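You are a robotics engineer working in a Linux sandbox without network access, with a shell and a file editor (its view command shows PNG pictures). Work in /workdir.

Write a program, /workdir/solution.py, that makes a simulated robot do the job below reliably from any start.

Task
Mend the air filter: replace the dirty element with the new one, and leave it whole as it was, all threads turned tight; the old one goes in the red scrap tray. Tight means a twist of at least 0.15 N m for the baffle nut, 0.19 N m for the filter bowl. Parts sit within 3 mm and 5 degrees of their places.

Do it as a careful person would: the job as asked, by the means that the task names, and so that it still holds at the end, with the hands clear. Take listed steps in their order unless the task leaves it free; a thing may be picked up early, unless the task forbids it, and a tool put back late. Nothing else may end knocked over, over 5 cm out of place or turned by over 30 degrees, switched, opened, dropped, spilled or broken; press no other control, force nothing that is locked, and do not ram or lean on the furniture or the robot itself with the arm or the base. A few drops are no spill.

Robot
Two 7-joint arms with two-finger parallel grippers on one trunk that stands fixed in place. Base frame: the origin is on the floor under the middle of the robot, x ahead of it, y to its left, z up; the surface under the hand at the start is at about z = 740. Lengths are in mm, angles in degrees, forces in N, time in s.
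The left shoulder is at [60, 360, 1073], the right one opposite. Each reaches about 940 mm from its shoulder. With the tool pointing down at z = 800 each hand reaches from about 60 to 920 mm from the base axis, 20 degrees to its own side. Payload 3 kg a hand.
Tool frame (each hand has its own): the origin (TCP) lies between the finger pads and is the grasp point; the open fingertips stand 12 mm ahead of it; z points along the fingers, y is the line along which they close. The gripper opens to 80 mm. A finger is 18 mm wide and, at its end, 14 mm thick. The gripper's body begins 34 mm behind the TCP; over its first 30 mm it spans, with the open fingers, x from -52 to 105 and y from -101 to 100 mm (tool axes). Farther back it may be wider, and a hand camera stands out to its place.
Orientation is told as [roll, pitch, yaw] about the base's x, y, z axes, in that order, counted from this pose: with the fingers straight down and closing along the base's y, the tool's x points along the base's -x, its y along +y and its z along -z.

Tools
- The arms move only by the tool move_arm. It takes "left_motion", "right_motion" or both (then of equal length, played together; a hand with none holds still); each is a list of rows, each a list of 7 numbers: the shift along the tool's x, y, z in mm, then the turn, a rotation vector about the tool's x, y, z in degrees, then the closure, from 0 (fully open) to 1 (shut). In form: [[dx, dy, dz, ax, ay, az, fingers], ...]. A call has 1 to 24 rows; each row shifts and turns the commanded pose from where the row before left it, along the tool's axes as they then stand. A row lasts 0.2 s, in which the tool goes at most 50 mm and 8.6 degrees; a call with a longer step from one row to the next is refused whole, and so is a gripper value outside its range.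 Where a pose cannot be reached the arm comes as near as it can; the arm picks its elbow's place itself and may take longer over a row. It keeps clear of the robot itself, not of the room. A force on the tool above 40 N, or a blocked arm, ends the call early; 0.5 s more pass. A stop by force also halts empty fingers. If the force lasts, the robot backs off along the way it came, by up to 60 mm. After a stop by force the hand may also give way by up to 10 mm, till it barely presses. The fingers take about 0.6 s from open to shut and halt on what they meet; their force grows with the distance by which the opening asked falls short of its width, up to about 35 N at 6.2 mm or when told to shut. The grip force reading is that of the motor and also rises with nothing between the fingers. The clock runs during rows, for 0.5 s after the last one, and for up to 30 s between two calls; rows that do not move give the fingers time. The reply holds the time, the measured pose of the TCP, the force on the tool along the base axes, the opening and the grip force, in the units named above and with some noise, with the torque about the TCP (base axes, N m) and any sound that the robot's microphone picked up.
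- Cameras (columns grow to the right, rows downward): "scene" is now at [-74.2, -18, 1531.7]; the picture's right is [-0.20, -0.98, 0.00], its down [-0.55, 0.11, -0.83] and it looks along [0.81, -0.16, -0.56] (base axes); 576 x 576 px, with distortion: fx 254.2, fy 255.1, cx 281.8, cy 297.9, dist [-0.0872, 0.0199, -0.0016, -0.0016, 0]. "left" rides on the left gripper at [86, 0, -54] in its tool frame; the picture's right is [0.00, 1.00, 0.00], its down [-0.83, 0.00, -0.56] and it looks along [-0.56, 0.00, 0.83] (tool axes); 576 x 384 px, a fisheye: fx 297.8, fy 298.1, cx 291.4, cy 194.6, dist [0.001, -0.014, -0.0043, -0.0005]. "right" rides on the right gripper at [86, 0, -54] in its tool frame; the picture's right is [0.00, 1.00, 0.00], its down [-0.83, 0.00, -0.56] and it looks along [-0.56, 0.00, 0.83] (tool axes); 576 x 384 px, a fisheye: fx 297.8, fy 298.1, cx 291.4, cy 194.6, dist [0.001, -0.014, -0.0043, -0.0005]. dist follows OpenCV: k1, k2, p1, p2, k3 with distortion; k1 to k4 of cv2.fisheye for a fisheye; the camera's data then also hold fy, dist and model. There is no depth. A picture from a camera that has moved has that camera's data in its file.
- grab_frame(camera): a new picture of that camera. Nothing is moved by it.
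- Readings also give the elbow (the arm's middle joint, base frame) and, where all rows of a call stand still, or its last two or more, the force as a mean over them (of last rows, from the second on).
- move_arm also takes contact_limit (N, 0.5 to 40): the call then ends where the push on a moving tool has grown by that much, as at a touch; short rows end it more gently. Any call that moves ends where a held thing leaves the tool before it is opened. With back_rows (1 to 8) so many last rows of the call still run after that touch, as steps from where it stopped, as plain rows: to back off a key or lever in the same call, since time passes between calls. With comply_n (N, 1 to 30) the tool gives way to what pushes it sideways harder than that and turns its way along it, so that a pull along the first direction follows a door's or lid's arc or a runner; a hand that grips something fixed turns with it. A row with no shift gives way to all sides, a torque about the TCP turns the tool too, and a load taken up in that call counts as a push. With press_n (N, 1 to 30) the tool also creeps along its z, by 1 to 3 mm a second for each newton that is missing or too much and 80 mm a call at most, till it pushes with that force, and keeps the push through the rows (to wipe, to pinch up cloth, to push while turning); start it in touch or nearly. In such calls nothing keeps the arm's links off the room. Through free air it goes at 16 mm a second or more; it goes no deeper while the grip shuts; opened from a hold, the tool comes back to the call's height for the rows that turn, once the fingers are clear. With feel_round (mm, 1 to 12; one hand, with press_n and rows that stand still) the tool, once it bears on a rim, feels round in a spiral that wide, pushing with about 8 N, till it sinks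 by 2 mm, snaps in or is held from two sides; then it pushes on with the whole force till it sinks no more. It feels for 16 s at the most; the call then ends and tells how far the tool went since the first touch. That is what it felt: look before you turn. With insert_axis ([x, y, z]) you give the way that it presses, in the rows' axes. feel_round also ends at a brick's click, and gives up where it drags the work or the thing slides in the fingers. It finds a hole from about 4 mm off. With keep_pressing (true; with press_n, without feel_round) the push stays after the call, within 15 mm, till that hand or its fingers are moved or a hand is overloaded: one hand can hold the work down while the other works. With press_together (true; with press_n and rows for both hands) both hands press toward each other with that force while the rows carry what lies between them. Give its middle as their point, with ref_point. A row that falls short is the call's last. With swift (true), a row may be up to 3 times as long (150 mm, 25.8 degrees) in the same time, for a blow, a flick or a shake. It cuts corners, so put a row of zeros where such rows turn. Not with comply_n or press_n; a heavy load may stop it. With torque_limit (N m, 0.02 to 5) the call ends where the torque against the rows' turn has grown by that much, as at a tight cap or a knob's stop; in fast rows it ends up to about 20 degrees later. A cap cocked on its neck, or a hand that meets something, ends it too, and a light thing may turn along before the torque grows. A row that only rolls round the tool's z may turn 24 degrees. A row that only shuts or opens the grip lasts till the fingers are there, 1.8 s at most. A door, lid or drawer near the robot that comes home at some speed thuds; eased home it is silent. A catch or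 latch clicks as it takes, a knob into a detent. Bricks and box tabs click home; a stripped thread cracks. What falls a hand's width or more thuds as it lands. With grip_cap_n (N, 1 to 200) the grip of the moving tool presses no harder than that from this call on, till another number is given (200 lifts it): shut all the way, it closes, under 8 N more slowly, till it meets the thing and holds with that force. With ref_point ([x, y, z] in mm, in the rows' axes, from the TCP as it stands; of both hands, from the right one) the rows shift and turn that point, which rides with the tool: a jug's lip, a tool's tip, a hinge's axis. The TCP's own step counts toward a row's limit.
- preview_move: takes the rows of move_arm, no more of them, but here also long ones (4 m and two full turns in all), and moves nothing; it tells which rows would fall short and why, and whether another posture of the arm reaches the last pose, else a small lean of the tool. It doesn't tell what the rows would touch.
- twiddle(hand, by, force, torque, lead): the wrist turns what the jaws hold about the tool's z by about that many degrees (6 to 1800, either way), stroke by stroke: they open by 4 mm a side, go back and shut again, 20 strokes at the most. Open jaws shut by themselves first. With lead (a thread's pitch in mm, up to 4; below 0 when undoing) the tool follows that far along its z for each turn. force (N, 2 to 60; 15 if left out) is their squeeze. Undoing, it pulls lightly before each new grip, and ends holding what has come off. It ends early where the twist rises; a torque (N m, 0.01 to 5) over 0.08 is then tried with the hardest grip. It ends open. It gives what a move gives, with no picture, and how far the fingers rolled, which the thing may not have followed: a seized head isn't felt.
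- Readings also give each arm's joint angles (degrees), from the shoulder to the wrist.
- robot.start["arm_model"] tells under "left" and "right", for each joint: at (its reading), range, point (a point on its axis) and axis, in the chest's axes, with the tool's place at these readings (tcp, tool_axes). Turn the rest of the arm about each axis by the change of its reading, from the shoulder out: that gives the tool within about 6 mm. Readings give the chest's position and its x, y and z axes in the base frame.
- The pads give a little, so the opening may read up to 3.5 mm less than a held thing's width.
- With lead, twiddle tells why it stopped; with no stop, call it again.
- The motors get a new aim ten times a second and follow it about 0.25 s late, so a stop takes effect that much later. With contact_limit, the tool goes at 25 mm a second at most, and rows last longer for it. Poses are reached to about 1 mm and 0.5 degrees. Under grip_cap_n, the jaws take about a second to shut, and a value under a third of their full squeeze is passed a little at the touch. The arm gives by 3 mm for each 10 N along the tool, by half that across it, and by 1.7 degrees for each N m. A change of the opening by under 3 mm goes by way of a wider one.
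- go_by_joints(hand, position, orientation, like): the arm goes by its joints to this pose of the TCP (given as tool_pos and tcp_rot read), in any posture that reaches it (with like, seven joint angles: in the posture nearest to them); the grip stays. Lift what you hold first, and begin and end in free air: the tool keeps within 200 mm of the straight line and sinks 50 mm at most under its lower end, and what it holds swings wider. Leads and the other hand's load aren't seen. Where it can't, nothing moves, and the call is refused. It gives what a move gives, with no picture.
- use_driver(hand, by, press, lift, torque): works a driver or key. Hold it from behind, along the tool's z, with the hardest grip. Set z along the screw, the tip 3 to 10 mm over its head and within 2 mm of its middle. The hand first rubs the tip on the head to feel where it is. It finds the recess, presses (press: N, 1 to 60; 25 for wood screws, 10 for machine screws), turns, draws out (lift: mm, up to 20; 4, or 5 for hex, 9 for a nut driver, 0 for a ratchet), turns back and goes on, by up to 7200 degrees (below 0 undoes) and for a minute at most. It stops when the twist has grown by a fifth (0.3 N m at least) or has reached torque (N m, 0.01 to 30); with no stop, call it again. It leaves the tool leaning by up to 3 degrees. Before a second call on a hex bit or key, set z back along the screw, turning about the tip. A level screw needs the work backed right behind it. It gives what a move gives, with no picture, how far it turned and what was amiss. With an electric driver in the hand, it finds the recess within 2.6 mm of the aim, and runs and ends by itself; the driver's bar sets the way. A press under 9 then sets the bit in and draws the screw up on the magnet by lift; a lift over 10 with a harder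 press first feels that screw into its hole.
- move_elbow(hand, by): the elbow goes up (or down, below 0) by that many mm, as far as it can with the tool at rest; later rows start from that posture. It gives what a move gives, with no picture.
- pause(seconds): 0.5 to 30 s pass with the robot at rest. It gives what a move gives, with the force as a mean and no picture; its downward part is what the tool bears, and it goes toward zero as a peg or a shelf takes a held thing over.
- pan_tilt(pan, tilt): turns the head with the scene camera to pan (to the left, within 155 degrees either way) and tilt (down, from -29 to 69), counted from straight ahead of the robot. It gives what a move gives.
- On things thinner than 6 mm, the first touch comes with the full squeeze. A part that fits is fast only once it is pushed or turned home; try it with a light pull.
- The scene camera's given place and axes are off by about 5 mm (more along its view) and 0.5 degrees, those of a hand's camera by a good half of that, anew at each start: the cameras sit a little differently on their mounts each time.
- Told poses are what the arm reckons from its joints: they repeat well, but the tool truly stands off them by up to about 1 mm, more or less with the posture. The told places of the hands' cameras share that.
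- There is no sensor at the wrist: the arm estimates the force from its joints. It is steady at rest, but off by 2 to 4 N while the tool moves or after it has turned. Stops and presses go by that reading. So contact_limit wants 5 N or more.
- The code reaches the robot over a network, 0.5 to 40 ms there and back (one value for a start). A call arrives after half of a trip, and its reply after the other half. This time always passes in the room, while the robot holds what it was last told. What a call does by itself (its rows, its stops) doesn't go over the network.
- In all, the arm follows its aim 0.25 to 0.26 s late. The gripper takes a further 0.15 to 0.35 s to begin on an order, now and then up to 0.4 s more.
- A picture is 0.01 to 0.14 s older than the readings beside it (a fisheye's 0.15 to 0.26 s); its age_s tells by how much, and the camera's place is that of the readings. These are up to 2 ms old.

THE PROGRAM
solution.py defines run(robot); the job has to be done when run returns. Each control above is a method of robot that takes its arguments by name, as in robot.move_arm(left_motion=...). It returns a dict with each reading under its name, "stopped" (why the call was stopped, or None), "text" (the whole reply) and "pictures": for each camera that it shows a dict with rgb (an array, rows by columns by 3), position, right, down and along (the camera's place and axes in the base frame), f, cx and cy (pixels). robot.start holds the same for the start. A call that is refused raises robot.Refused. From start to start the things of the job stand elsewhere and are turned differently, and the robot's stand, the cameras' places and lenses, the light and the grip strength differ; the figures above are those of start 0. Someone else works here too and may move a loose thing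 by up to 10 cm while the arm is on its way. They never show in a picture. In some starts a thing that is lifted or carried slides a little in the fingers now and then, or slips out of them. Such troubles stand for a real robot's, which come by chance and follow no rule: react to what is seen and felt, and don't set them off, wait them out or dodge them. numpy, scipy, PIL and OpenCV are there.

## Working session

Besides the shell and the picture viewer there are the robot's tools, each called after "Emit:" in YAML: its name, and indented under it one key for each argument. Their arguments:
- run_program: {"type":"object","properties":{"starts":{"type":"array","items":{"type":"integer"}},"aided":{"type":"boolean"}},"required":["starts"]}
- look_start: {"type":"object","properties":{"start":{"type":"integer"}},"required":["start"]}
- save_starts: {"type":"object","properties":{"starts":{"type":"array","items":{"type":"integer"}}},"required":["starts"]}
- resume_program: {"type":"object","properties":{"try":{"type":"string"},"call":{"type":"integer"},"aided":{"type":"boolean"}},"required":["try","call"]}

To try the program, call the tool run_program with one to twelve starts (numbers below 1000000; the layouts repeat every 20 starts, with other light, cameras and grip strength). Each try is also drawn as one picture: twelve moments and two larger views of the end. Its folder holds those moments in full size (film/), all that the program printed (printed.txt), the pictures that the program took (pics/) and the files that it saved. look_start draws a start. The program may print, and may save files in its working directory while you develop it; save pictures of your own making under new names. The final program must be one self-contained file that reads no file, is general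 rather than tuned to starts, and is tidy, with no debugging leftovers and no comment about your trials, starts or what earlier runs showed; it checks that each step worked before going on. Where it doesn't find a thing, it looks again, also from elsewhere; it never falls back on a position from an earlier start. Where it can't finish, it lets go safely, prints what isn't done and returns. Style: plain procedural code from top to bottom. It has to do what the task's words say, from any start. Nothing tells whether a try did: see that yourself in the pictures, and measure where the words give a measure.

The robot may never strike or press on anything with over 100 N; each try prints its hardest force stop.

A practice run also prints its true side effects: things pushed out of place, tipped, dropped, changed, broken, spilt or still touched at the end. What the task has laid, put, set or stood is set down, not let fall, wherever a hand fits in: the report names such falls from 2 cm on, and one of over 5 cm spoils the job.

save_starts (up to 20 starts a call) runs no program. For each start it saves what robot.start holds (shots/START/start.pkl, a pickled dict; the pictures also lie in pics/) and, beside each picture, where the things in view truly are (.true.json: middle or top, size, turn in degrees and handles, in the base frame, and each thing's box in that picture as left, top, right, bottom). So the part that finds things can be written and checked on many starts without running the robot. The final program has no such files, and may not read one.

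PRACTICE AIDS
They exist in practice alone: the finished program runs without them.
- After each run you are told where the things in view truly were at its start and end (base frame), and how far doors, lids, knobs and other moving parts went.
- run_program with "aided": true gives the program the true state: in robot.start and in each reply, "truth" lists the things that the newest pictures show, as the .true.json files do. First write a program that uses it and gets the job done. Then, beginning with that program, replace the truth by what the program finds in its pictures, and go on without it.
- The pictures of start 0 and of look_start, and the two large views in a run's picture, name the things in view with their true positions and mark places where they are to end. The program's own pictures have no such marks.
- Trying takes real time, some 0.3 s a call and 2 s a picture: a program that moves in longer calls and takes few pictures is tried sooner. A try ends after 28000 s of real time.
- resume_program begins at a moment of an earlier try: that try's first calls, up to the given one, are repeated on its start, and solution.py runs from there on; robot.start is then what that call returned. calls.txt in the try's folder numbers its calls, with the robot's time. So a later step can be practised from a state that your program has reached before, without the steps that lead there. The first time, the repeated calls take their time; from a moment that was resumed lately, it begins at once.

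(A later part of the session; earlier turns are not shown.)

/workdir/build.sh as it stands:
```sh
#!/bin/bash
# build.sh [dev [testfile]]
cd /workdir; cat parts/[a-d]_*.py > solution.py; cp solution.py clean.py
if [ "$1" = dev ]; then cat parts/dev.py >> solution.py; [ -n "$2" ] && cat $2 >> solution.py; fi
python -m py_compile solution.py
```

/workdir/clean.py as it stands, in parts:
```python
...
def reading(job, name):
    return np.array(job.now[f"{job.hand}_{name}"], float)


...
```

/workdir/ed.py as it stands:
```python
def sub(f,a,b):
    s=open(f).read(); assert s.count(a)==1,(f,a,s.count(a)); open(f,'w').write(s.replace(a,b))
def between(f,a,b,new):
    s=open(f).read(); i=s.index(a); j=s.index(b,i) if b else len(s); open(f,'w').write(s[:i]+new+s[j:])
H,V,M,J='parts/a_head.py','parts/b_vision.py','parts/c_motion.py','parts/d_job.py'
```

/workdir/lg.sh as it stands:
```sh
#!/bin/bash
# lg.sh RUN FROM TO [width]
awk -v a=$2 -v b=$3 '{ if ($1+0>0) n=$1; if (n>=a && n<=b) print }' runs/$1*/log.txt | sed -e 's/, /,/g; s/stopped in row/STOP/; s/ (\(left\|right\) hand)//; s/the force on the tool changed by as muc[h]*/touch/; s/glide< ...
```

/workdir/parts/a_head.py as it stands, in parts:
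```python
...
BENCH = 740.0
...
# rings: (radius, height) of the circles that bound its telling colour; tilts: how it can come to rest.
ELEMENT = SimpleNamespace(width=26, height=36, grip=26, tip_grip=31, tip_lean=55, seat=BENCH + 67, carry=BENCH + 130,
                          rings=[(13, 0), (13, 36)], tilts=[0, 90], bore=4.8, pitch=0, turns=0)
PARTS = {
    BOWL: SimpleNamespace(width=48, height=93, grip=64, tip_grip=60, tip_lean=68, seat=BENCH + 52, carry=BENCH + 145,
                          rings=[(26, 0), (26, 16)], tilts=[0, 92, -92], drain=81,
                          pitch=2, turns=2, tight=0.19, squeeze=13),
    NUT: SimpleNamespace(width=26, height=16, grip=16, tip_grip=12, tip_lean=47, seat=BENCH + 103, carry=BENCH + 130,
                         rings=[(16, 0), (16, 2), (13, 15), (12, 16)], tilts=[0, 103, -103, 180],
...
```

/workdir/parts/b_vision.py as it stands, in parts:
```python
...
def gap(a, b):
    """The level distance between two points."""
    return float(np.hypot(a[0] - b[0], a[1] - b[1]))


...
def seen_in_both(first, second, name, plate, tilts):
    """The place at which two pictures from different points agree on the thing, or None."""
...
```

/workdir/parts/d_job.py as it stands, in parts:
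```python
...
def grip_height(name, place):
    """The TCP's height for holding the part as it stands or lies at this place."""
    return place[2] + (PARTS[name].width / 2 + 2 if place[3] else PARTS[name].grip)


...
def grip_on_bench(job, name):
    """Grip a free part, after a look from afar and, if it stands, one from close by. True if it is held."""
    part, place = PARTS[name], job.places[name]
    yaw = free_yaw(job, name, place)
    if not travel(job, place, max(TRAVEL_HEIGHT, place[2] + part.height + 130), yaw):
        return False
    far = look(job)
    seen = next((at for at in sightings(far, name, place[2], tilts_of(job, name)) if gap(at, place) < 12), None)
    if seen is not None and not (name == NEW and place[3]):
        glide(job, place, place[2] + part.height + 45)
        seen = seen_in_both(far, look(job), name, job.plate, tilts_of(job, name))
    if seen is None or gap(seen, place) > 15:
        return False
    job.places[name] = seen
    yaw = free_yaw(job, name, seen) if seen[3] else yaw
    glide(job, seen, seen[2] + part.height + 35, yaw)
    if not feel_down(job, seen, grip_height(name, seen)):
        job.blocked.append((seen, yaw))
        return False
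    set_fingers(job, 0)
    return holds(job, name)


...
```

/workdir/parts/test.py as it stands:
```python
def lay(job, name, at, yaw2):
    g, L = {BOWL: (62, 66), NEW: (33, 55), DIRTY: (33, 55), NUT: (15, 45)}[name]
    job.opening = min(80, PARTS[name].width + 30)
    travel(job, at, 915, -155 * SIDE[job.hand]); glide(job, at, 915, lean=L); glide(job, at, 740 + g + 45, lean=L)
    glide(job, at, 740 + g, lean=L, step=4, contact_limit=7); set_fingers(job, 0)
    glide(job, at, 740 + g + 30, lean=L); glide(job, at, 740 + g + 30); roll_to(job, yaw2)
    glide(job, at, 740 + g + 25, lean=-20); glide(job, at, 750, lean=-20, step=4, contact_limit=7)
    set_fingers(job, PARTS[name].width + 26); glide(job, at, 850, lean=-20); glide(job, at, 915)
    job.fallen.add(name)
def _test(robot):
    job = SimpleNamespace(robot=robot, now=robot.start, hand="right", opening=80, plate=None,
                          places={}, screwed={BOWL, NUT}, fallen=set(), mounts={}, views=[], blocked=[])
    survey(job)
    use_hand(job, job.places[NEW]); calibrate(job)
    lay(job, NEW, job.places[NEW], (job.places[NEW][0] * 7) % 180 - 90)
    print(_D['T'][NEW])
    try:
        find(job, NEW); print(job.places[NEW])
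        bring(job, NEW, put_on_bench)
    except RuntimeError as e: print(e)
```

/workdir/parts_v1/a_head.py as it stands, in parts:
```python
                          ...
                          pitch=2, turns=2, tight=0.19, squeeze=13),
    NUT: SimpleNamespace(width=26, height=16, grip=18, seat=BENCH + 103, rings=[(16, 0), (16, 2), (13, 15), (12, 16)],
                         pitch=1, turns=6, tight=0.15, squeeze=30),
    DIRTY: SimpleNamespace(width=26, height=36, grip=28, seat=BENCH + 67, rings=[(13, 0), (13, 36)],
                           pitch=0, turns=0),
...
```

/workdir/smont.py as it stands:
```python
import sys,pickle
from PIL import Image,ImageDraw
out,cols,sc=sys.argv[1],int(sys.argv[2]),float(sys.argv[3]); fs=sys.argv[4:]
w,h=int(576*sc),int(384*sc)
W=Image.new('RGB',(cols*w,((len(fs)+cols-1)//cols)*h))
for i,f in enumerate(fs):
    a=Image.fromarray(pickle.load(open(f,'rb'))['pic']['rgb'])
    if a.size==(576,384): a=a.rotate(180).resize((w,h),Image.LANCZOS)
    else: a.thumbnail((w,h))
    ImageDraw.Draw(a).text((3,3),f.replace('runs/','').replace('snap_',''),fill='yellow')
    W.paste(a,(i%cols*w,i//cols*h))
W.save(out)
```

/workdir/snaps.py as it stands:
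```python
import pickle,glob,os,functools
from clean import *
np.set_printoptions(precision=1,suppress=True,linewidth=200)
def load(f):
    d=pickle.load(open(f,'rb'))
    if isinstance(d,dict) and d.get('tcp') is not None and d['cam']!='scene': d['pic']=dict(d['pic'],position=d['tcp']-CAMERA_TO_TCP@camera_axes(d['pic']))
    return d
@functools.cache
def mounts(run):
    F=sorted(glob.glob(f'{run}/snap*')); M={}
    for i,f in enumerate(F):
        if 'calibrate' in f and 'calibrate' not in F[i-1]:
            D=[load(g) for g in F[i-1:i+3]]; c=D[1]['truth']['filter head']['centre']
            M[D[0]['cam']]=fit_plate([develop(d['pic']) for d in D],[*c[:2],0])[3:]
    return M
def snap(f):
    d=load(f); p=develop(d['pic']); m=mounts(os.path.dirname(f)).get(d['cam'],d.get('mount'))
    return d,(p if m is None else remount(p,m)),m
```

View /workdir/pics/m.png

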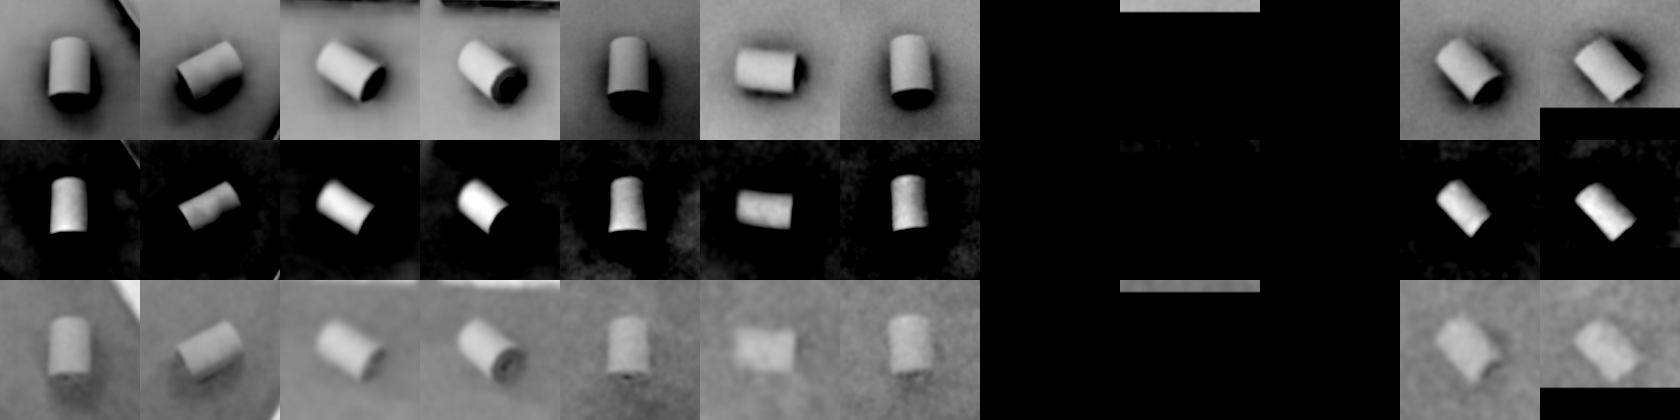

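```bash
cd /workdir && for k in 0.72 0.8; do sed -i -E "s/shape\[:, 2\] > [0-9.]+ \* part.width/shape[:, 2] > $k * part.width/" parts/b_vision.py; ./build.sh dev parts/test.py; python t14.py > /tmp/o$k; grep -c '\[\]' /tmp/o$k; done; cut -c5-70 /tmp/o0.8 | paste - - ; ./lg.sh 026_start2/ 46 75 170 | sed -E 's/F \[[^]]*\] Tz [-0-9.]+ //' | grep -E 'STOP|pic'
```

```text
8
8
start39 059 d 116 1083 [(-2.0, 1.3, 90, 0)] false 1 look True	start39 062 d 117 1083 [(-1.7, 1.4, 90, 1)] false 1 look True
start39 065 d 86 968 [(-2.6, 1.6, 90, 1)] false 1 look True	start39 068 d 86 864 [] false 0 look True
start39 072 d 85 968 [(-2.2, 0.2, 90, 0)] false 3 look True	start39 075 d 86 863 [] false 4 look True
start39 079 d 85 968 [(-1.1, 0.0, 90, 0)] false 2 look True	start39 082 d 86 864 [] false 1 look True
start39 091 d 172 1083 [(-1.5, 1.5, 90, -2)] false 3 look True	start39 094 d 190 967 [(-1.9, 1.4, 90, -2)] false 1 look True
start39 097 d 191 864 [(-2.6, 2.1, 90, -2)] false 0 look True	start12 045 d 131 1090 [(-1.8, 1.9, 90, 0)] false 3 look True
start12 048 d 123 1090 [(-3.2, 1.5, 90, 1)] false 3 look True	start12 051 d 91 976 [(-3.0, 0.9, 90, 1)] false 1 look True
start12 056 d 120 1090 [(-2.2, 1.9, 90, -2)] false 2 look True	start12 059 d 123 1090 [(-3.2, 1.4, 90, 2)] false 3 look True
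start12 073 d 110 1090 [(-2.8, 1.9, 90, 2)] false 2 look True	start12 076 d 177 1091 [(-3.4, 2.2, 90, 3)] false 1 look True
start2/ 043 d 128 1085 [(-0.8, -0.1, 90, -4)] false 3 look True	start2/ 046 d 125 1084 [(-1.8, 0.0, 90, 2)] false 2 look True
start2/ 049 d 90 970 [(-0.6, 1.0, 90, 0)] false 0 look True	start2/ 064 d 88 969 [(0.4, -1.2, 90, -2)] false 1 look True
start2/ 139 d 88 970 [(-0.4, 0.8, 90, 0)] false 0 look True	start44 045 d 123 1089 [(-2.0, 1.7, 90, -1)] false 1 look True
start44 048 d 112 1090 [(-1.9, 1.4, 90, 0)] false 1 look True	start44 051 d 35 1090 [(-1.8, 1.2, 90, 0)] false 4 look True
start44 054 d 111 1089 [(-2.4, 1.5, 90, 2)] false 4 look True	start44 058 d 88 975 [(-1.9, 1.6, 90, 0)] false 3 look True
start44 067 d 117 1089 [(-2.1, 1.8, 90, 0)] false 0 look True	start44 098 d 176 1090 [(-2.8, 2.6, 90, -2)] false 1 look True
start44 102 d 178 1084 [] false 2 look False	start44 115 d 199 1089 [] false 5 look False
start44 118 d 121 1089 [] false 3 look False	start7/ 050 d 124 1077 [(-1.6, 3.6, 90, -2)] false 1 look True
start7/ 053 d 110 1078 [(-1.9, 2.5, 90, 0)] false 2 look True	start7/ 056 d 52 1077 [(-1.4, 2.4, 90, 0)] false 4 look True
start7/ 059 d 18 1078 [(-2.0, 3.1, 90, 0)] false 5 look True	start7/ 075 d 148 1083 [] false 3 look False
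start7/ 091 d 196 1077 [] false 3 look False	awk: fatal: cannot open file `runs/026_start2/*/log.txt' for reading: No such file or directory
```

```bash
cd /workdir && grep -o '\[(.*)\]' /tmp/o0.72 | tr -d ' \n'; echo; sed -i -E "s/shape\[:, 2\] > [0-9.]+ \* part.width/shape[:, 2] > 0.7 * part.width/" parts/b_vision.py; grep -E "stopped|pic look<grip" runs/026_start2/log.txt | sed -E 's/, /,/g; s/F \[[^]]*\] Tz [-0-9.]+ //' | cut -c1-150 | head -14;  python smont.py pics/m.png 2 1 runs/026_start2/snap_049* runs/026_start2/snap_064*
```

```text
[(-1.3,1.5,90,-1)][(-0.9,1.0,90,1)][(-1.7,1.5,90,1)][(-3.2,1.4,90,-1)][(-1.7,1.0,90,0)][(-0.5,2.3,90,-1)][(-0.5,3.1,90,0)][(-0.4,4.7,90,-1)][(-0.9,2.3,90,0)][(-2.2,1.3,90,-3)][(-2.3,1.9,90,3)][(-1.1,2.1,90,-2)][(-1.7,1.1,90,2)][(-2.0,1.4,90,1)][(-2.4,0.9,90,1)][(0.4,0.3,90,-2)][(-0.8,-0.2,90,1)][(-0.2,0.3,90,0)][(0.2,-0.2,90,-1)][(0.1,0.1,90,0)][(-1.1,2.4,90,0)][(-1.2,1.3,90,0)][(-1.3,1.2,90,0)][(-1.5,0.9,90,1)][(-1.4,2.3,90,0)][(-1.3,1.4,90,0)][(-1.6,3.3,90,-1)][(-0.8,3.5,90,-1)][(-1.0,2.5,90,0)][(-0.8,2.5,90,0)][(-1.1,2.3,90,0)]
37 44.9 l glide<lay [648.3,320.2,775.9] [-0.2,-19.7,-51.7] w 25.0 j7 -53.9 ('new',658,308,773,-148,75) (603,10,-90) ['stopped in row 8 (left hand): th
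49 pic look<grip_on_bench [602.8  10.    0. ] [657.9 324.1 745.   90.  123.9]
52 68.3 l glide<feel_down<grip_on_bench [658.5,325.1,764.3] [-0.2,-0.1,-56.0] w 55.8 j7 -37.7 ('new',659,324,753,-147,90) (603,10,-90) ['stopped in ro
64 pic look<grip_on_bench [602.8  10.    0. ] [658.4 323.6 745.   90.  123.9]
67 92.8 l glide<feel_down<grip_on_bench [659.4,324.4,764.5] [-0.1,0.0,122.7] w 55.8 j7 -195.0 ('new',659,324,753,-147,90) (603,10,-90) ['stopped in ro
79 pic look<grip_on_bench [602.8  10.    0. ] [658.1 323.6 745.   90.  122.3]
82 115.7 l glide<feel_down<grip_on_bench [658.7,326.1,764.5] [0.2,0.1,-56.2] w 55.8 j7 -29.2 ('new',659,324,753,-147,90) (603,10,-90) ['stopped in row
94 pic look<grip_on_bench [602.8  10.    0. ] [658.6 324.8 745.   90.  122.5]
97 140.9 l glide<feel_down<grip_on_bench [660.0,323.4,764.3] [0.3,0.3,121.5] w 55.8 j7 -196.7 ('new',659,324,753,-147,90) (603,10,-90) ['stopped in ro
109 pic look<grip_on_bench [602.8  10.    0. ] [658.3 323.5 745.   90.  122.8]
112 164.7 l glide<feel_down<grip_on_bench [659.1,325.6,764.4] [-0.2,0.2,-56.5] w 55.8 j7 -30.0 ('new',659,324,753,-147,90) (603,10,-90) ['stopped in r
124 pic look<grip_on_bench [602.8  10.    0. ] [658.3 324.  745.   90.  122.8]
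127 187.7 l glide<feel_down<grip_on_bench [659.5,323.0,764.2] [0.2,0.0,121.9] w 55.8 j7 -195.2 ('new',659,324,753,-147,90) (603,10,-90) ['stopped in r
139 pic look<grip_on_bench [602.8  10.    0. ] [660.  323.6 740.   90.  122.9]
```

View /workdir/pics/m.png

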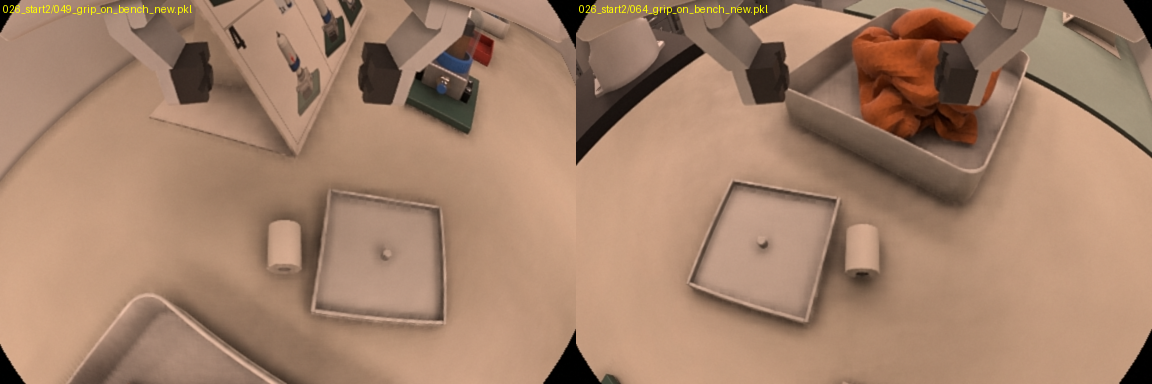

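```bash
cd /workdir && python3 - <<'E'
from ed import *
sub(H,'height=36, grip=26','height=36, grip=28')
sub(H,'height=16, grip=16','height=16, grip=18')
sub(J,'return place[2] + (PARTS[name].width / 2 + 2 if place[3] else PARTS[name].grip)','return BENCH + PARTS[name].width / 2 + 2 if place[3] else place[2] + PARTS[name].grip')
sub(J,'''        job.blocked.append((seen, yaw))
        return False
''','''        job.blocked.append((seen, yaw))
        if not seen[3] or reading(job, "tool_pos")[2] > grip_height(name, seen) + 12:
            return False
''')
E
./build.sh dev parts/test.py; cat > t15.py <<'E'
import sys,glob
from snaps import *
from multiprocessing import Pool
def one(pair):
    (d,p,m),(e,q,_)=snap(pair[0]),snap(pair[1]); T={**d['truth'],**e['truth']}; out=[]
    if 'filter head' not in T or d['cam']!=e['cam'] or not 40<gap(p['position'],q['position'])<100: return out
    plate=np.r_[T['filter head']['centre'][:2],0]
    for name in PARTS:
        s=seen_in_both(p,q,name,plate,PARTS[name].tilts); t=T.get(name)
        free=t and t['foot_top_z'][0]<760
        if s is None: r='miss' if free and max(gap(t['centre'],x['position']+[100,0,0]) for x in (p,q))<130 else 'none'
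        elif free and gap(s,t['centre'])<8 and abs(s[3]-t['tilt'])<20: r='ok'
        else: r='FALSE'
        out.append((name,r,pair[0][5:25],s,None if s is None else (s[:2]-plate[:2]).round()))
    return out
F=[f for f in sorted(sum([glob.glob(a) for a in sys.argv[1:]],[])) if 'look_from_above' in f]
R=sum(Pool(os.cpu_count()).map(one,list(zip(F,F[1:])),chunksize=8),[])
import collections; print(sorted(collections.Counter(r[:2] for r in R).items()))
for r in [r for r in R if r[1] in('FALSE','miss')][:40]: print(*r)
E
nproc; time OMP_NUM_THREADS=1 python t15.py 'runs/019*/snap*' 'runs/02[0-6]*/snap*'
```

```text
2
[(('baffle nut', 'none'), 141), (('baffle nut', 'ok'), 10), (('dirty element', 'none'), 138), (('dirty element', 'ok'), 13), (('filter bowl', 'none'), 141), (('filter bowl', 'ok'), 10), (('new element', 'miss'), 2), (('new element', 'none'), 29), (('new element', 'ok'), 120)]
new element miss 019_start25/snap_016 None None
new element miss 026_start12/snap_198 None None
real	6m2.353s
user	11m49.645s
sys	0m0.484s
```

```bash
cd /workdir && ls && wc -l parts/*.py && cat build.sh && cat parts/a_head.py
```

```text
__pycache__
body.txt
build.sh
clean.py
crop.py
ed.py
ev.py
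lg.sh
lib0.py
lying.pkl
mkresume.py
mont.py
motion1.py
parts
parts_v1
pics
runs
shots
smont.py
snaps.py
solution.py
start0
t1.py
t10.py
t11.py
t12.py
t13.py
t14.py
t15.py
t16.py
t2.py
t3.py
t4.py
t5.py
t6.py
t7.py
t8.py
t9.py
tr.py
tw.sh
vis0.py
vis1.py
   62 parts/a_head.py
  256 parts/b_vision.py
  121 parts/c_motion.py
  439 parts/d_job.py
   45 parts/dev.py
   20 parts/test.py
  943 total
#!/bin/bash
# build.sh [dev [testfile]]
cd /workdir; cat parts/[a-d]_*.py > solution.py; cp solution.py clean.py
if [ "$1" = dev ]; then cat parts/dev.py >> solution.py; [ -n "$2" ] && cat $2 >> solution.py; fi
python -m py_compile solution.py
"""Replace the air filter's element.

The bowl and the baffle nut are unscrewed and stood on the bench, the dirty
element goes into the red tray, the new one onto the stud, and nut and bowl are
screwed tight again. Lengths are in mm, angles in degrees. A thing's place is
the x, y and z of the point under its middle (base frame), then its tilt and,
if it has toppled, the direction from its top to its foot.
"""
from types import SimpleNamespace

import cv2
import numpy as np
from scipy import ndimage
from scipy.optimize import least_squares
from scipy.spatial.transform import Rotation

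BENCH = 740.0
TRAY_FLOOR = BENCH + 5
PLATE_UNDERSIDE = BENCH + 3
PLATE_TOP = BENCH + 13
TRAVEL_HEIGHT = BENCH + 175     # an empty hand clears the whole filter
LOOK_HEIGHT = BENCH + 290       # an empty hand clears the leaflet
PLATE_HALF = np.array([55.0, 70.0])
TRAY_HALF = np.array([55.0, 65.0])
TRAY_HEIGHT = 25.0
LEAFLET_BEHIND = 150            # the leaflet stands about so far behind the filter
LEAFLET_HALF = 240

SIDE = {"left": 1, "right": -1}
REACH = 765.0                   # from the shoulder, level, with the tool down
SIDEWAYS = 520.0                # a hand goes no farther to either side, clear of the walls
WRIST_MIDDLE = -45.0            # the middle of the last joint's range
STROKE = 280.0                  # how far the wrist rolls in one go, at most
NUDGE = 7.0                     # how far it rolls at a time in tightening
SLIDE = 25.0                    # how far a held part may have slid down in the fingers
CAMERA_TO_TCP = np.array([0.0, 41.0, 93.0])     # in a hand camera's own axes

# The hand as boxes: the middle's offset ahead, half length, half width, underside's height over the TCP.
HAND_BOXES = [(0, 12, 48, -12), (0, 35, 101, 34), (-60, 45, 35, 34)]

BOWL, NUT, DIRTY, NEW, TRAY = "filter bowl", "baffle nut", "dirty element", "new element", "red tray"

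# Heights over the part's foot: grip is where it is held, tip_grip where it is held to be stood up.
# Heights of its foot: seat in the filter, carry clear of everything even if it slides in the fingers.
# rings: (radius, height) of the circles that bound its telling colour; tilts: how it can come to rest.
ELEMENT = SimpleNamespace(width=26, height=36, grip=28, tip_grip=31, tip_lean=55, seat=BENCH + 67, carry=BENCH + 130,
                          rings=[(13, 0), (13, 36)], tilts=[0, 90], bore=4.8, pitch=0, turns=0)
PARTS = {
    BOWL: SimpleNamespace(width=48, height=93, grip=64, tip_grip=60, tip_lean=68, seat=BENCH + 52, carry=BENCH + 145,
                          rings=[(26, 0), (26, 16)], tilts=[0, 92, -92], drain=81,
                          pitch=2, turns=2, tight=0.19, squeeze=13),
    NUT: SimpleNamespace(width=26, height=16, grip=18, tip_grip=12, tip_lean=47, seat=BENCH + 103, carry=BENCH + 130,
                         rings=[(16, 0), (16, 2), (13, 15), (12, 16)], tilts=[0, 103, -103, 180],
                         pitch=1, turns=6, tight=0.15, squeeze=30),
    DIRTY: ELEMENT,
    NEW: ELEMENT,
}

WAYS = np.array([[np.cos(a), np.sin(a)] for a in np.radians(np.arange(0, 360, 15))])
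CORNERS = np.array([[-1, -1], [-1, 1], [1, 1], [1, -1]])
```

```bash
cd /workdir && cat parts/c_motion.py parts/d_job.py
```

```text
# ---------------------------------------------------------------- moving the hand in use

def reading(job, name):
    return np.array(job.now[f"{job.hand}_{name}"], float)


def tool_axes(yaw, pitch, roll):
    return Rotation.from_euler("xyz", [roll, pitch, yaw], degrees=True).as_matrix() @ np.diag([-1.0, 1.0, -1.0])


def tool_angles(job):
    """The tool's yaw, counted on past half a turn as the wrist stands, its pitch and its roll."""
    roll, pitch, yaw = reading(job, "tcp_rot")
    rough = SIDE[job.hand] * reading(job, "joint angles")[6]
    return np.array([rough + (yaw - rough + 180) % 360 - 180, pitch, roll])


def stroke_start(job, way):
    """The yaw from which the wrist can roll a whole stroke clockwise (way 1) or anticlockwise (way -1)."""
    to_middle = SIDE[job.hand] * (WRIST_MIDDLE - reading(job, "joint angles")[6])
    return tool_angles(job)[0] + to_middle + way * STROKE / 2


def shoulder(hand):
    return np.array([60.0, 360.0 * SIDE[hand]])


def reaches(hand, *points):
    return all(gap(point, shoulder(hand)) <= REACH for point in points)


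def within_reach(hand, point):
    """The x and y nearest to this point that the hand reaches safely."""
    xy = np.array([point[0], np.clip(point[1], -SIDEWAYS, SIDEWAYS)])
    return shoulder(hand) + (xy - shoulder(hand)) * min(1, REACH / gap(xy, shoulder(hand)))


def play(job, steps, **options):
    """Play steps (shift and turn) with the fingers as last set. True if nothing stopped them."""
    rows = [[*map(float, step), 1 - job.opening / 80] for step in steps]
    for i in range(0, len(rows), 24):
        job.now = job.robot.move_arm(**{f"{job.hand}_motion": rows[i:i + 24]}, **options)
        if job.now["stopped"]:
            return False
    return True


def set_fingers(job, opening, squeeze=200):
    job.opening = min(opening, 80)
    play(job, [np.zeros(6)], grip_cap_n=squeeze)


def holds(job, name):
    return job.opening == 0 and abs(reading(job, "grip_width") - PARTS[name].width - 1) < 5.5


def glide(job, xy, z, yaw=None, lean=0, step=40, **options):
    """Go straight to this point, ending with the fingers down or leaning so that the camera's side rises."""
    start = tool_angles(job)
    shift = np.r_[xy[:2], z] - reading(job, "tool_pos")
    turn = np.array([start[0] if yaw is None else yaw, lean, 0]) - start
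    count = int(max(np.linalg.norm(shift) / step, np.linalg.norm(turn) / 8)) + 1
    axes = [tool_axes(*(start + turn * i / count)) for i in range(count + 1)]
    return play(job, [np.r_[a.T @ shift / count, Rotation.from_matrix(a.T @ b).as_rotvec(degrees=True)]
                      for a, b in zip(axes, axes[1:])], **options)


def twist_steps(angle, pitch=0, step=23.5):
    """Steps that roll the tool clockwise, seen from above, following a thread of this pitch."""
    count = int(abs(angle) / step) + 1
    return [[0, 0, pitch * angle / 360 / count, 0, 0, angle / count]] * count


def roll_to(job, yaw):
    return play(job, twist_steps(tool_angles(job)[0] - yaw))


def travel(job, xy, z, yaw=0):
    """Rise clear of the things on the bench, then go over to this point. True if nothing stopped it."""
    here, clear = reading(job, "tool_pos"), min(z, TRAVEL_HEIGHT)
    if here[2] < clear - 5 and not glide(job, here, clear, step=25):
        return False
    if abs(tool_angles(job)[0] - yaw) > 70 and not roll_to(job, yaw):
        return False
    return glide(job, xy, z, yaw, step=40 if job.opening else 20)


def feel_down(job, xy, z, lean=0):
    """Sink slowly to this height or until something is touched, in two legs to stay on the line."""
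    if reading(job, "tool_pos")[2] > z + 25 and not glide(job, xy, z + 15, lean=lean, step=5, contact_limit=7):
        return False
    return glide(job, xy, z, lean=lean, step=3, contact_limit=7)


def look(job):
    """A picture from the hand's camera at rest, placed by the TCP's reading so that seeing and moving agree."""
    job.now = job.robot.pause(seconds=0.5)
    pic = job.robot.grab_frame(camera=job.hand)["pictures"][job.hand]
    pic = dict(pic, position=reading(job, "tool_pos") - CAMERA_TO_TCP @ camera_axes(pic))
    return remount(develop(pic), job.mounts.get(job.hand, np.zeros(6)))


def look_from_above(job, xy):
    travel(job, within_reach(job.hand, xy), LOOK_HEIGHT)
    return look(job)


def stand_aside(job):
    travel(job, [450, 450 * SIDE[job.hand]], LOOK_HEIGHT)


def use_hand(job, *points):
    """Go on with a hand that reaches all these points, or else with the one nearer to the first."""
    able = [hand for hand in SIDE if reaches(hand, *points)]
    if job.hand not in able:
        hand = min(able or SIDE, key=lambda hand: gap(points[0], shoulder(hand)))
        if hand != job.hand:
            stand_aside(job)
            job.hand, job.opening = hand, 80


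# ---------------------------------------------------------------- finding things

def find_filter(job, pics):
    """Find the filter roughly in these pictures, adding views from above while they don't show it."""
    for xy in ([550, 0], [550, 150], [550, -150], [400, 0]):
        job.plate = spot_plate(pics) if len(pics) > 2 else None
        if job.plate is not None:
            return
        pics = pics + [look_from_above(job, np.array(xy))]
    raise RuntimeError("the filter is nowhere to be seen")


def calibrate(job):
    """Measure the filter's plate and how the hand's camera sits, from views all round the plate."""
    for _ in range(3):
        xy = within_reach(job.hand, job.plate)
        pics = [look_from_above(job, xy)]
        for yaw in (0, -90, -180):
            travel(job, xy, TRAVEL_HEIGHT + 15, yaw * SIDE[job.hand])
            pics.append(look(job))
        fit = fit_plate(pics, job.plate)
        if fit is not None:
            job.plate, job.mounts[job.hand] = fit[:3], fit[3:]
            job.views += pics
            return
        find_filter(job, pics)
    raise RuntimeError("the filter's plate can't be measured")


def hover_over_filter(job, z):
    """Go over the filter and measure anew where its axis stands. True if nothing stopped the hand."""
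    for _ in range(3):
        if not travel(job, job.plate, z):
            return False
        fit = fit_plate([look(job)], job.plate)
        if fit is None:
            find_filter(job, [])
            continue
        moved, job.plate = gap(fit, job.plate), fit[:3]
        if moved < 3:
            return True
    raise RuntimeError("the filter's plate can't be measured")


def tilts_of(job, name):
    return PARTS[name].tilts if name in job.fallen else [0]


def search(job, name):
    """Look for a thing from above: first where it was last, then all round the filter. True if it is found."""
    stands = [job.plate[:2] + step for step in ([-110, 200], [-110, -200], [-230, 0], [20, 330], [20, -330], [0, 0])]
    if name in job.places:
        stands.insert(0, job.places[name][:2] - [20, 0])
    for xy in stands:
        if job.opening > 0:
            use_hand(job, xy)
        pics = [look_from_above(job, xy + [0, aside]) for aside in (-45, 45)]
        job.views += pics
        place = seen_in_both(*pics, name, job.plate, tilts_of(job, name))
        if place is not None:
            job.places[name] = place
            return True
    return False


def find(job, name):
    if not (search(job, name) or search(job, name)):
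        raise RuntimeError(f"the {name} is nowhere to be seen")


def seat_of(job, name):
    return upright(job.plate, PARTS[name].seat)


def grip_height(name, place):
    """The TCP's height for holding the part as it stands or lies at this place."""
    return BENCH + PARTS[name].width / 2 + 2 if place[3] else place[2] + PARTS[name].grip


def carry_height(name):
    return PARTS[name].carry + PARTS[name].grip


def crowding(job, name, place, yaw):
    """How near the hand, holding the part at this place, comes to the other things; 0 if they are well clear."""
    posts = [(job.plate[:2], 25, BENCH + 145), (job.plate[:2], 55, BENCH + 55)]
    posts += [(job.plate[:2] + spin(job.plate[2]) @ corner, 35, PLATE_TOP) for corner in CORNERS * (PLATE_HALF - 28)]
    posts += [(job.places[TRAY][:2], 75, BENCH + TRAY_HEIGHT)]
    posts += [(job.plate[:2] + [LEAFLET_BEHIND, y], 0, np.inf) for y in np.linspace(-LEAFLET_HALF, LEAFLET_HALF, 9)]
    posts += [(at[:2], PARTS[other].width / 2, at[2] + PARTS[other].height)
              for other, at in job.places.items() if other not in (name, TRAY)]
    cost = 0
    for xy, radius, top in posts:
        local = (xy - place[:2]) @ spin(yaw)
        for ahead, length, width, underside in HAND_BOXES:
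            if top + 8 > grip_height(name, place) + underside:
                room = (np.abs(local - [ahead, 0]) - [length, width]).max() - radius
                cost += max(0, 25 - room) ** 2
    return cost


def free_yaw(job, name, place):
    """The yaw that suits the part and leaves the hand most room, unlike those at which it was blocked there."""
    yaws = SIDE[job.hand] * np.arange(-120, 51, 10)
    if place[3]:
        yaws = SIDE[job.hand] * ((SIDE[job.hand] * place[4] + np.array([90, 270])) % 360 - 270)
    blocked = [yaw for at, yaw in job.blocked if gap(at, place) < 15]
    return min(yaws, key=lambda yaw: crowding(job, name, place, yaw) + 3 * abs(yaw)
               + 1e5 * sum(abs(yaw - other) < 40 for other in blocked))


def free_spot(job, name, room=150):
    """A bare place on the bench in front of the filter that both hands reach, well away from the other things."""
    others = [at for other, at in job.places.items() if other != name] + [job.plate]
    spots = [xy for xy in job.plate[:2] + grid(-260, -139, -180, 181, 20).reshape(-1, 2)
             if all(reaches(hand, xy) for hand in SIDE)]
    spots.sort(key=lambda xy: 0.2 * gap(xy, job.plate) - min(room, *(gap(xy, at) for at in others)))
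    for xy in spots:
        if any(is_bare(pic, xy) for pic in job.views):
            return upright(xy, BENCH)
    raise RuntimeError(f"there is no room on the bench for the {name}")


# ---------------------------------------------------------------- threads

def close_on(job, name, turns_out, way, squeeze=200):
    """Come down on a part in the filter, so many turns off its seat, and grip it. False if it isn't there."""
    part = PARTS[name]
    for _ in range(2):
        if hover_over_filter(job, TRAVEL_HEIGHT):
            if part.turns:
                roll_to(job, stroke_start(job, way))
            glide(job, job.plate, part.seat + part.height + 26)
            feel_down(job, job.plate, part.seat + part.grip + part.pitch * turns_out)
            set_fingers(job, 0, squeeze)
        if holds(job, name):
            return True
        let_go(job, name)
    return False


def regrip(job, name, turns_out, way, squeeze=200):
    """Let go of a part in the filter, roll the wrist back for a stroke this way and grip it again."""
    part = PARTS[name]
    set_fingers(job, part.width + 16)
    roll_to(job, stroke_start(job, way))
    glide(job, job.plate, part.seat + part.grip + part.pitch * turns_out)
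    set_fingers(job, 0, squeeze)
    if not holds(job, name):
        let_go(job, name)
        if not close_on(job, name, turns_out, way, squeeze):
            raise RuntimeError(f"the {name} can't be gripped")


def turn_part(job, name, angle, lean=1.5, **options):
    """Turn the gripped part along its thread. Leaning on it by a few mm steadies the loose filter."""
    push = np.array([0, 0, lean, 0, 0, 0])
    play(job, [push, *twist_steps(angle, PARTS[name].pitch), -push], **options)


def comes_free(job):
    """Pull lightly at the gripped part."""
    return play(job, [[0, 0, -2, 0, 0, 0]] * 4, contact_limit=8)


def unscrew(job, name):
    """Undo the gripped part stroke by stroke, to just short of its thread's end."""
    total = PARTS[name].turns * 360 + 30
    strokes = int(total / STROKE) + 1
    for stroke in range(1, strokes):
        turn_part(job, name, -total / strokes)
        regrip(job, name, total / 360 * stroke / strokes, -1)
    turn_part(job, name, 100 - total / strokes)


def draw_off(job, name):
    """Turn the gripped part off the end of its thread under a light pull."""
    for _ in range(6):
        turn_part(job, name, -100, lean=-1.5)
        if comes_free(job) or not holds(job, name):
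            return
        regrip(job, name, PARTS[name].turns - 1, -1)
        turn_part(job, name, 100 - STROKE)
    raise RuntimeError(f"the {name} doesn't come off")


def resting_twist(job):
    job.now = job.robot.pause(seconds=0.5)
    return reading(job, "wrist_torque")[2]


def tighten(job, name):
    """Nudge the part on until it is tight; the twist that it bears is what the arm loses on letting go."""
    part, twists = PARTS[name], []
    for _ in range(2):
        regrip(job, name, 0, 1)
        for _ in range(int(STROKE / NUDGE)):
            play(job, twist_steps(NUDGE))
            twist = resting_twist(job)
            set_fingers(job, part.width + 12)
            twists.append(twist - resting_twist(job))
            if twists[-1] > 1.6 * part.tight or np.sum(np.array(twists) > 1.2 * part.tight) >= 3:
                print(f"The {name} is tight at {max(twists):.2f} N m.")
                return
            set_fingers(job, 0)
    raise RuntimeError(f"the {name} doesn't get tight")


def start_thread(job, name):
    """Set the held part on its thread and turn it in a little. True if it then resists a light pull."""
    for _ in range(3):
        if not (roll_to(job, stroke_start(job, 1) - 60) and seek_seat(job, name)):
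            return False
        axis = np.r_[job.plate[:2] - reading(job, "tool_pos")[:2], 0] @ tool_axes(*tool_angles(job))
        turn_part(job, name, 150, ref_point=axis.tolist())
        if not comes_free(job):
            return holds(job, name)
    return False


def screw_on(job, name):
    """Start the held part on its thread, run it down and tighten it. False if the thread doesn't take."""
    part = PARTS[name]
    if not start_thread(job, name):
        return False
    job.screwed.add(name)
    left = part.turns * 360 - 150
    strokes = int((left - 15) / STROKE) + 1
    angle = (left - 15) / strokes
    for stroke in range(strokes):
        regrip(job, name, (left - stroke * angle) / 360, 1, part.squeeze)
        turn_part(job, name, angle)
    tighten(job, name)
    return True


# ---------------------------------------------------------------- taking and putting

def grip_in_filter(job, name):
    """Grip a part that sits in the filter, and unscrew it if need be. False if it isn't there."""
    if not close_on(job, name, 0 if name in job.screwed else PARTS[name].turns, -1):
        return False
    if name in job.screwed:
        unscrew(job, name)
        job.screwed.remove(name)
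    if PARTS[name].turns:
        draw_off(job, name)
    return True


def grip_on_bench(job, name):
    """Grip a free part, after a look from afar and, if it stands, one from close by. True if it is held."""
    part, place = PARTS[name], job.places[name]
    yaw = free_yaw(job, name, place)
    if not travel(job, place, max(TRAVEL_HEIGHT, place[2] + part.height + 130), yaw):
        return False
    far = look(job)
    seen = next((at for at in sightings(far, name, place[2], tilts_of(job, name)) if gap(at, place) < 12), None)
    if seen is not None and not (name == NEW and place[3]):
        glide(job, place, place[2] + part.height + 45)
        seen = seen_in_both(far, look(job), name, job.plate, tilts_of(job, name))
    if seen is None or gap(seen, place) > 15:
        return False
    job.places[name] = seen
    yaw = free_yaw(job, name, seen) if seen[3] else yaw
    glide(job, seen, seen[2] + part.height + 35, yaw)
    if not feel_down(job, seen, grip_height(name, seen)):
        job.blocked.append((seen, yaw))
        if not seen[3] or reading(job, "tool_pos")[2] > grip_height(name, seen) + 12:
            return False
    set_fingers(job, 0)
    return holds(job, name)


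def let_go(job, name):
    set_fingers(job, PARTS[name].width + 26)
    glide(job, reading(job, "tool_pos"), TRAVEL_HEIGHT, step=25)


def set_down(job, name, place, yaw):
    """Carry the held part to this place and lower it until it rests there. False if it doesn't get there."""
    z = grip_height(name, place)
    if not (travel(job, place, carry_height(name), yaw) and glide(job, place, z + 45)):
        return False
    feel_down(job, place, z - 6)
    if not holds(job, name) or reading(job, "tool_pos")[2] > z + SLIDE:
        return False
    let_go(job, name)
    job.places[name] = place
    return True


def put_in_tray(job, name):
    """Stand the held part in the middle of the red tray, wherever that is by now. True if it is seen there."""
    for _ in range(3):
        tray = job.places[TRAY]
        if not (reaches(job.hand, tray) and travel(job, tray, carry_height(name))):
            return False
        for seen in sightings(look(job), TRAY, BENCH):
            if gap(seen, tray) < 25:
                job.places[TRAY], place = seen, upright(seen, TRAY_FLOOR)
                return set_down(job, name, place, free_yaw(job, name, place)) and shows_in_tray(look(job), name, seen)
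        find(job, TRAY)
    return False


def seek_seat(job, name):
    """Lower the held part onto the filter, feeling round where it catches. True if it bears on its seat or thread."""
    part = PARTS[name]
    z = part.seat + part.grip + part.pitch * part.turns
    touched = not feel_down(job, job.plate, z - 8)
    for slack in (1.5, 2.5, SLIDE, SLIDE):
        if holds(job, name) and reading(job, "tool_pos")[2] > z + slack:
            play(job, [np.zeros(6)] * 2, press_n=8, feel_round=4)
            touched = not feel_down(job, reading(job, "tool_pos"), z - 8)
    return touched and holds(job, name) and reading(job, "tool_pos")[2] < z + slack


def put_in_filter(job, name):
    """Fit the held part into the filter and let go of it. False if it doesn't go in."""
    part = PARTS[name]
    if not (hover_over_filter(job, carry_height(name)) and holds(job, name)):
        return False
    if not (screw_on if part.turns else seek_seat)(job, name):
        return False
    let_go(job, name)
    job.places[name] = seat_of(job, name)
    return True


def put_on_bench(job, name):
    spot = free_spot(job, name)
    return set_down(job, name, spot, free_yaw(job, name, spot))


def lift(job, name):
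    return glide(job, reading(job, "tool_pos"), carry_height(name), step=15) and holds(job, name)


def stand_up(job, name):
    """Lay the held, toppled part down with its top toward the robot, grip it aslant and tip it onto its foot."""
    part, (tilt, heading) = PARTS[name], job.places[name][3:]
    spot = free_spot(job, name, room=250) + [0, 0, 0, tilt, 0]
    backwards = np.cos(np.radians(tool_angles(job)[0] - heading)) < 0
    if not set_down(job, name, spot, -180 * SIDE[job.hand] * backwards):
        return
    xy, above = spot[:2] - [(part.tip_grip - part.height / 2) * np.sin(np.radians(tilt)), 0], BENCH + part.tip_grip + 30
    travel(job, xy, TRAVEL_HEIGHT)
    glide(job, xy, BENCH + 80, lean=-20)
    feel_down(job, xy, grip_height(name, spot) + 1, lean=-20)
    set_fingers(job, 0)
    glide(job, xy, above, step=15)
    roll_to(job, -155 * SIDE[job.hand])
    glide(job, xy, above, lean=part.tip_lean)
    feel_down(job, xy, BENCH + 10, lean=part.tip_lean)
    set_fingers(job, 80)
    glide(job, xy, TRAVEL_HEIGHT, lean=part.tip_lean, step=15)
    glide(job, xy, TRAVEL_HEIGHT)
    job.places[name] = upright(xy, BENCH)


def bring(job, name, put):
    """Take the part from wherever it is and put it away, starting over when it has moved, slipped or jammed."""
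    for _ in range(12):
        place = job.places[name]
        goal = {put_in_filter: job.plate, put_in_tray: job.places[TRAY], put_on_bench: place}[put]
        use_hand(job, place, goal)
        job.opening = min(80, PARTS[name].width + 30)
        if job.hand not in job.mounts:
            calibrate(job)
        if not (grip_in_filter if place[2] > PLATE_TOP else grip_on_bench)(job, name):
            let_go(job, name)
            find(job, name)
            continue
        if lift(job, name) and job.places[name][3]:
            stand_up(job, name)
        elif holds(job, name) and reaches(job.hand, goal) and put(job, name):
            return
        if holds(job, name) and lift(job, name) and put_on_bench(job, name):
            continue
        if holds(job, name):
            raise RuntimeError(f"the {name} can't be set down")
        print(f"Looking where the {name} has got to.")
        let_go(job, name)
        job.fallen.add(name)
        job.places[name] = upright(reading(job, "tool_pos"), BENCH)
        if put is put_in_tray and shows_in_tray(look_from_above(job, job.places[TRAY]), name, job.places[TRAY]):
            return
        if gap(job.places[name], job.plate) < 10 or not search(job, name):
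            job.places[name] = seat_of(job, name)
    raise RuntimeError(f"the {name} keeps getting away")


# ---------------------------------------------------------------- the job

def survey(job):
    """Find the filter, the new element and the red tray."""
    pics = {camera: develop(pic) for camera, pic in job.now["pictures"].items()}
    job.views += pics.values()
    stand_aside(job)
    job.hand = "left"
    find_filter(job, job.views)
    for name in (BOWL, NUT, DIRTY):
        job.places[name] = seat_of(job, name)
    for name in (NEW, TRAY):
        for hand in SIDE:
            for place in sightings(pics[hand], name, BENCH):
                if can_stand(job.plate, place):
                    job.places[name] = place
        find(job, name)


def give_up(job):
    """Lower whatever is held onto what is under it, and let go."""
    here = reading(job, "tool_pos")
    if job.opening == 0 and reading(job, "grip_width") > 3:
        feel_down(job, here, BENCH + 14)
    set_fingers(job, reading(job, "grip_width") + 26)


def run(robot):
    job = SimpleNamespace(robot=robot, now=robot.start, hand="right", opening=80, plate=None,
                          places={}, screwed={BOWL, NUT}, fallen=set(), mounts={}, views=[], blocked=[])
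    steps = [("take off the filter bowl", BOWL, put_on_bench),
             ("take off the baffle nut", NUT, put_on_bench),
             ("put the dirty element in the red tray", DIRTY, put_in_tray),
             ("fit the new element", NEW, put_in_filter),
             ("screw the baffle nut tight", NUT, put_in_filter),
             ("screw the filter bowl tight", BOWL, put_in_filter)]
    try:
        survey(job)
        while steps:
            bring(job, *steps[0][1:])
            steps.pop(0)
        print("The air filter is mended.")
    except (RuntimeError, robot.Refused) as reason:
        print(f"Stopped: {reason}. Not done: {'; '.join(step[0] for step in steps)}.")
        give_up(job)
    stand_aside(job)
```

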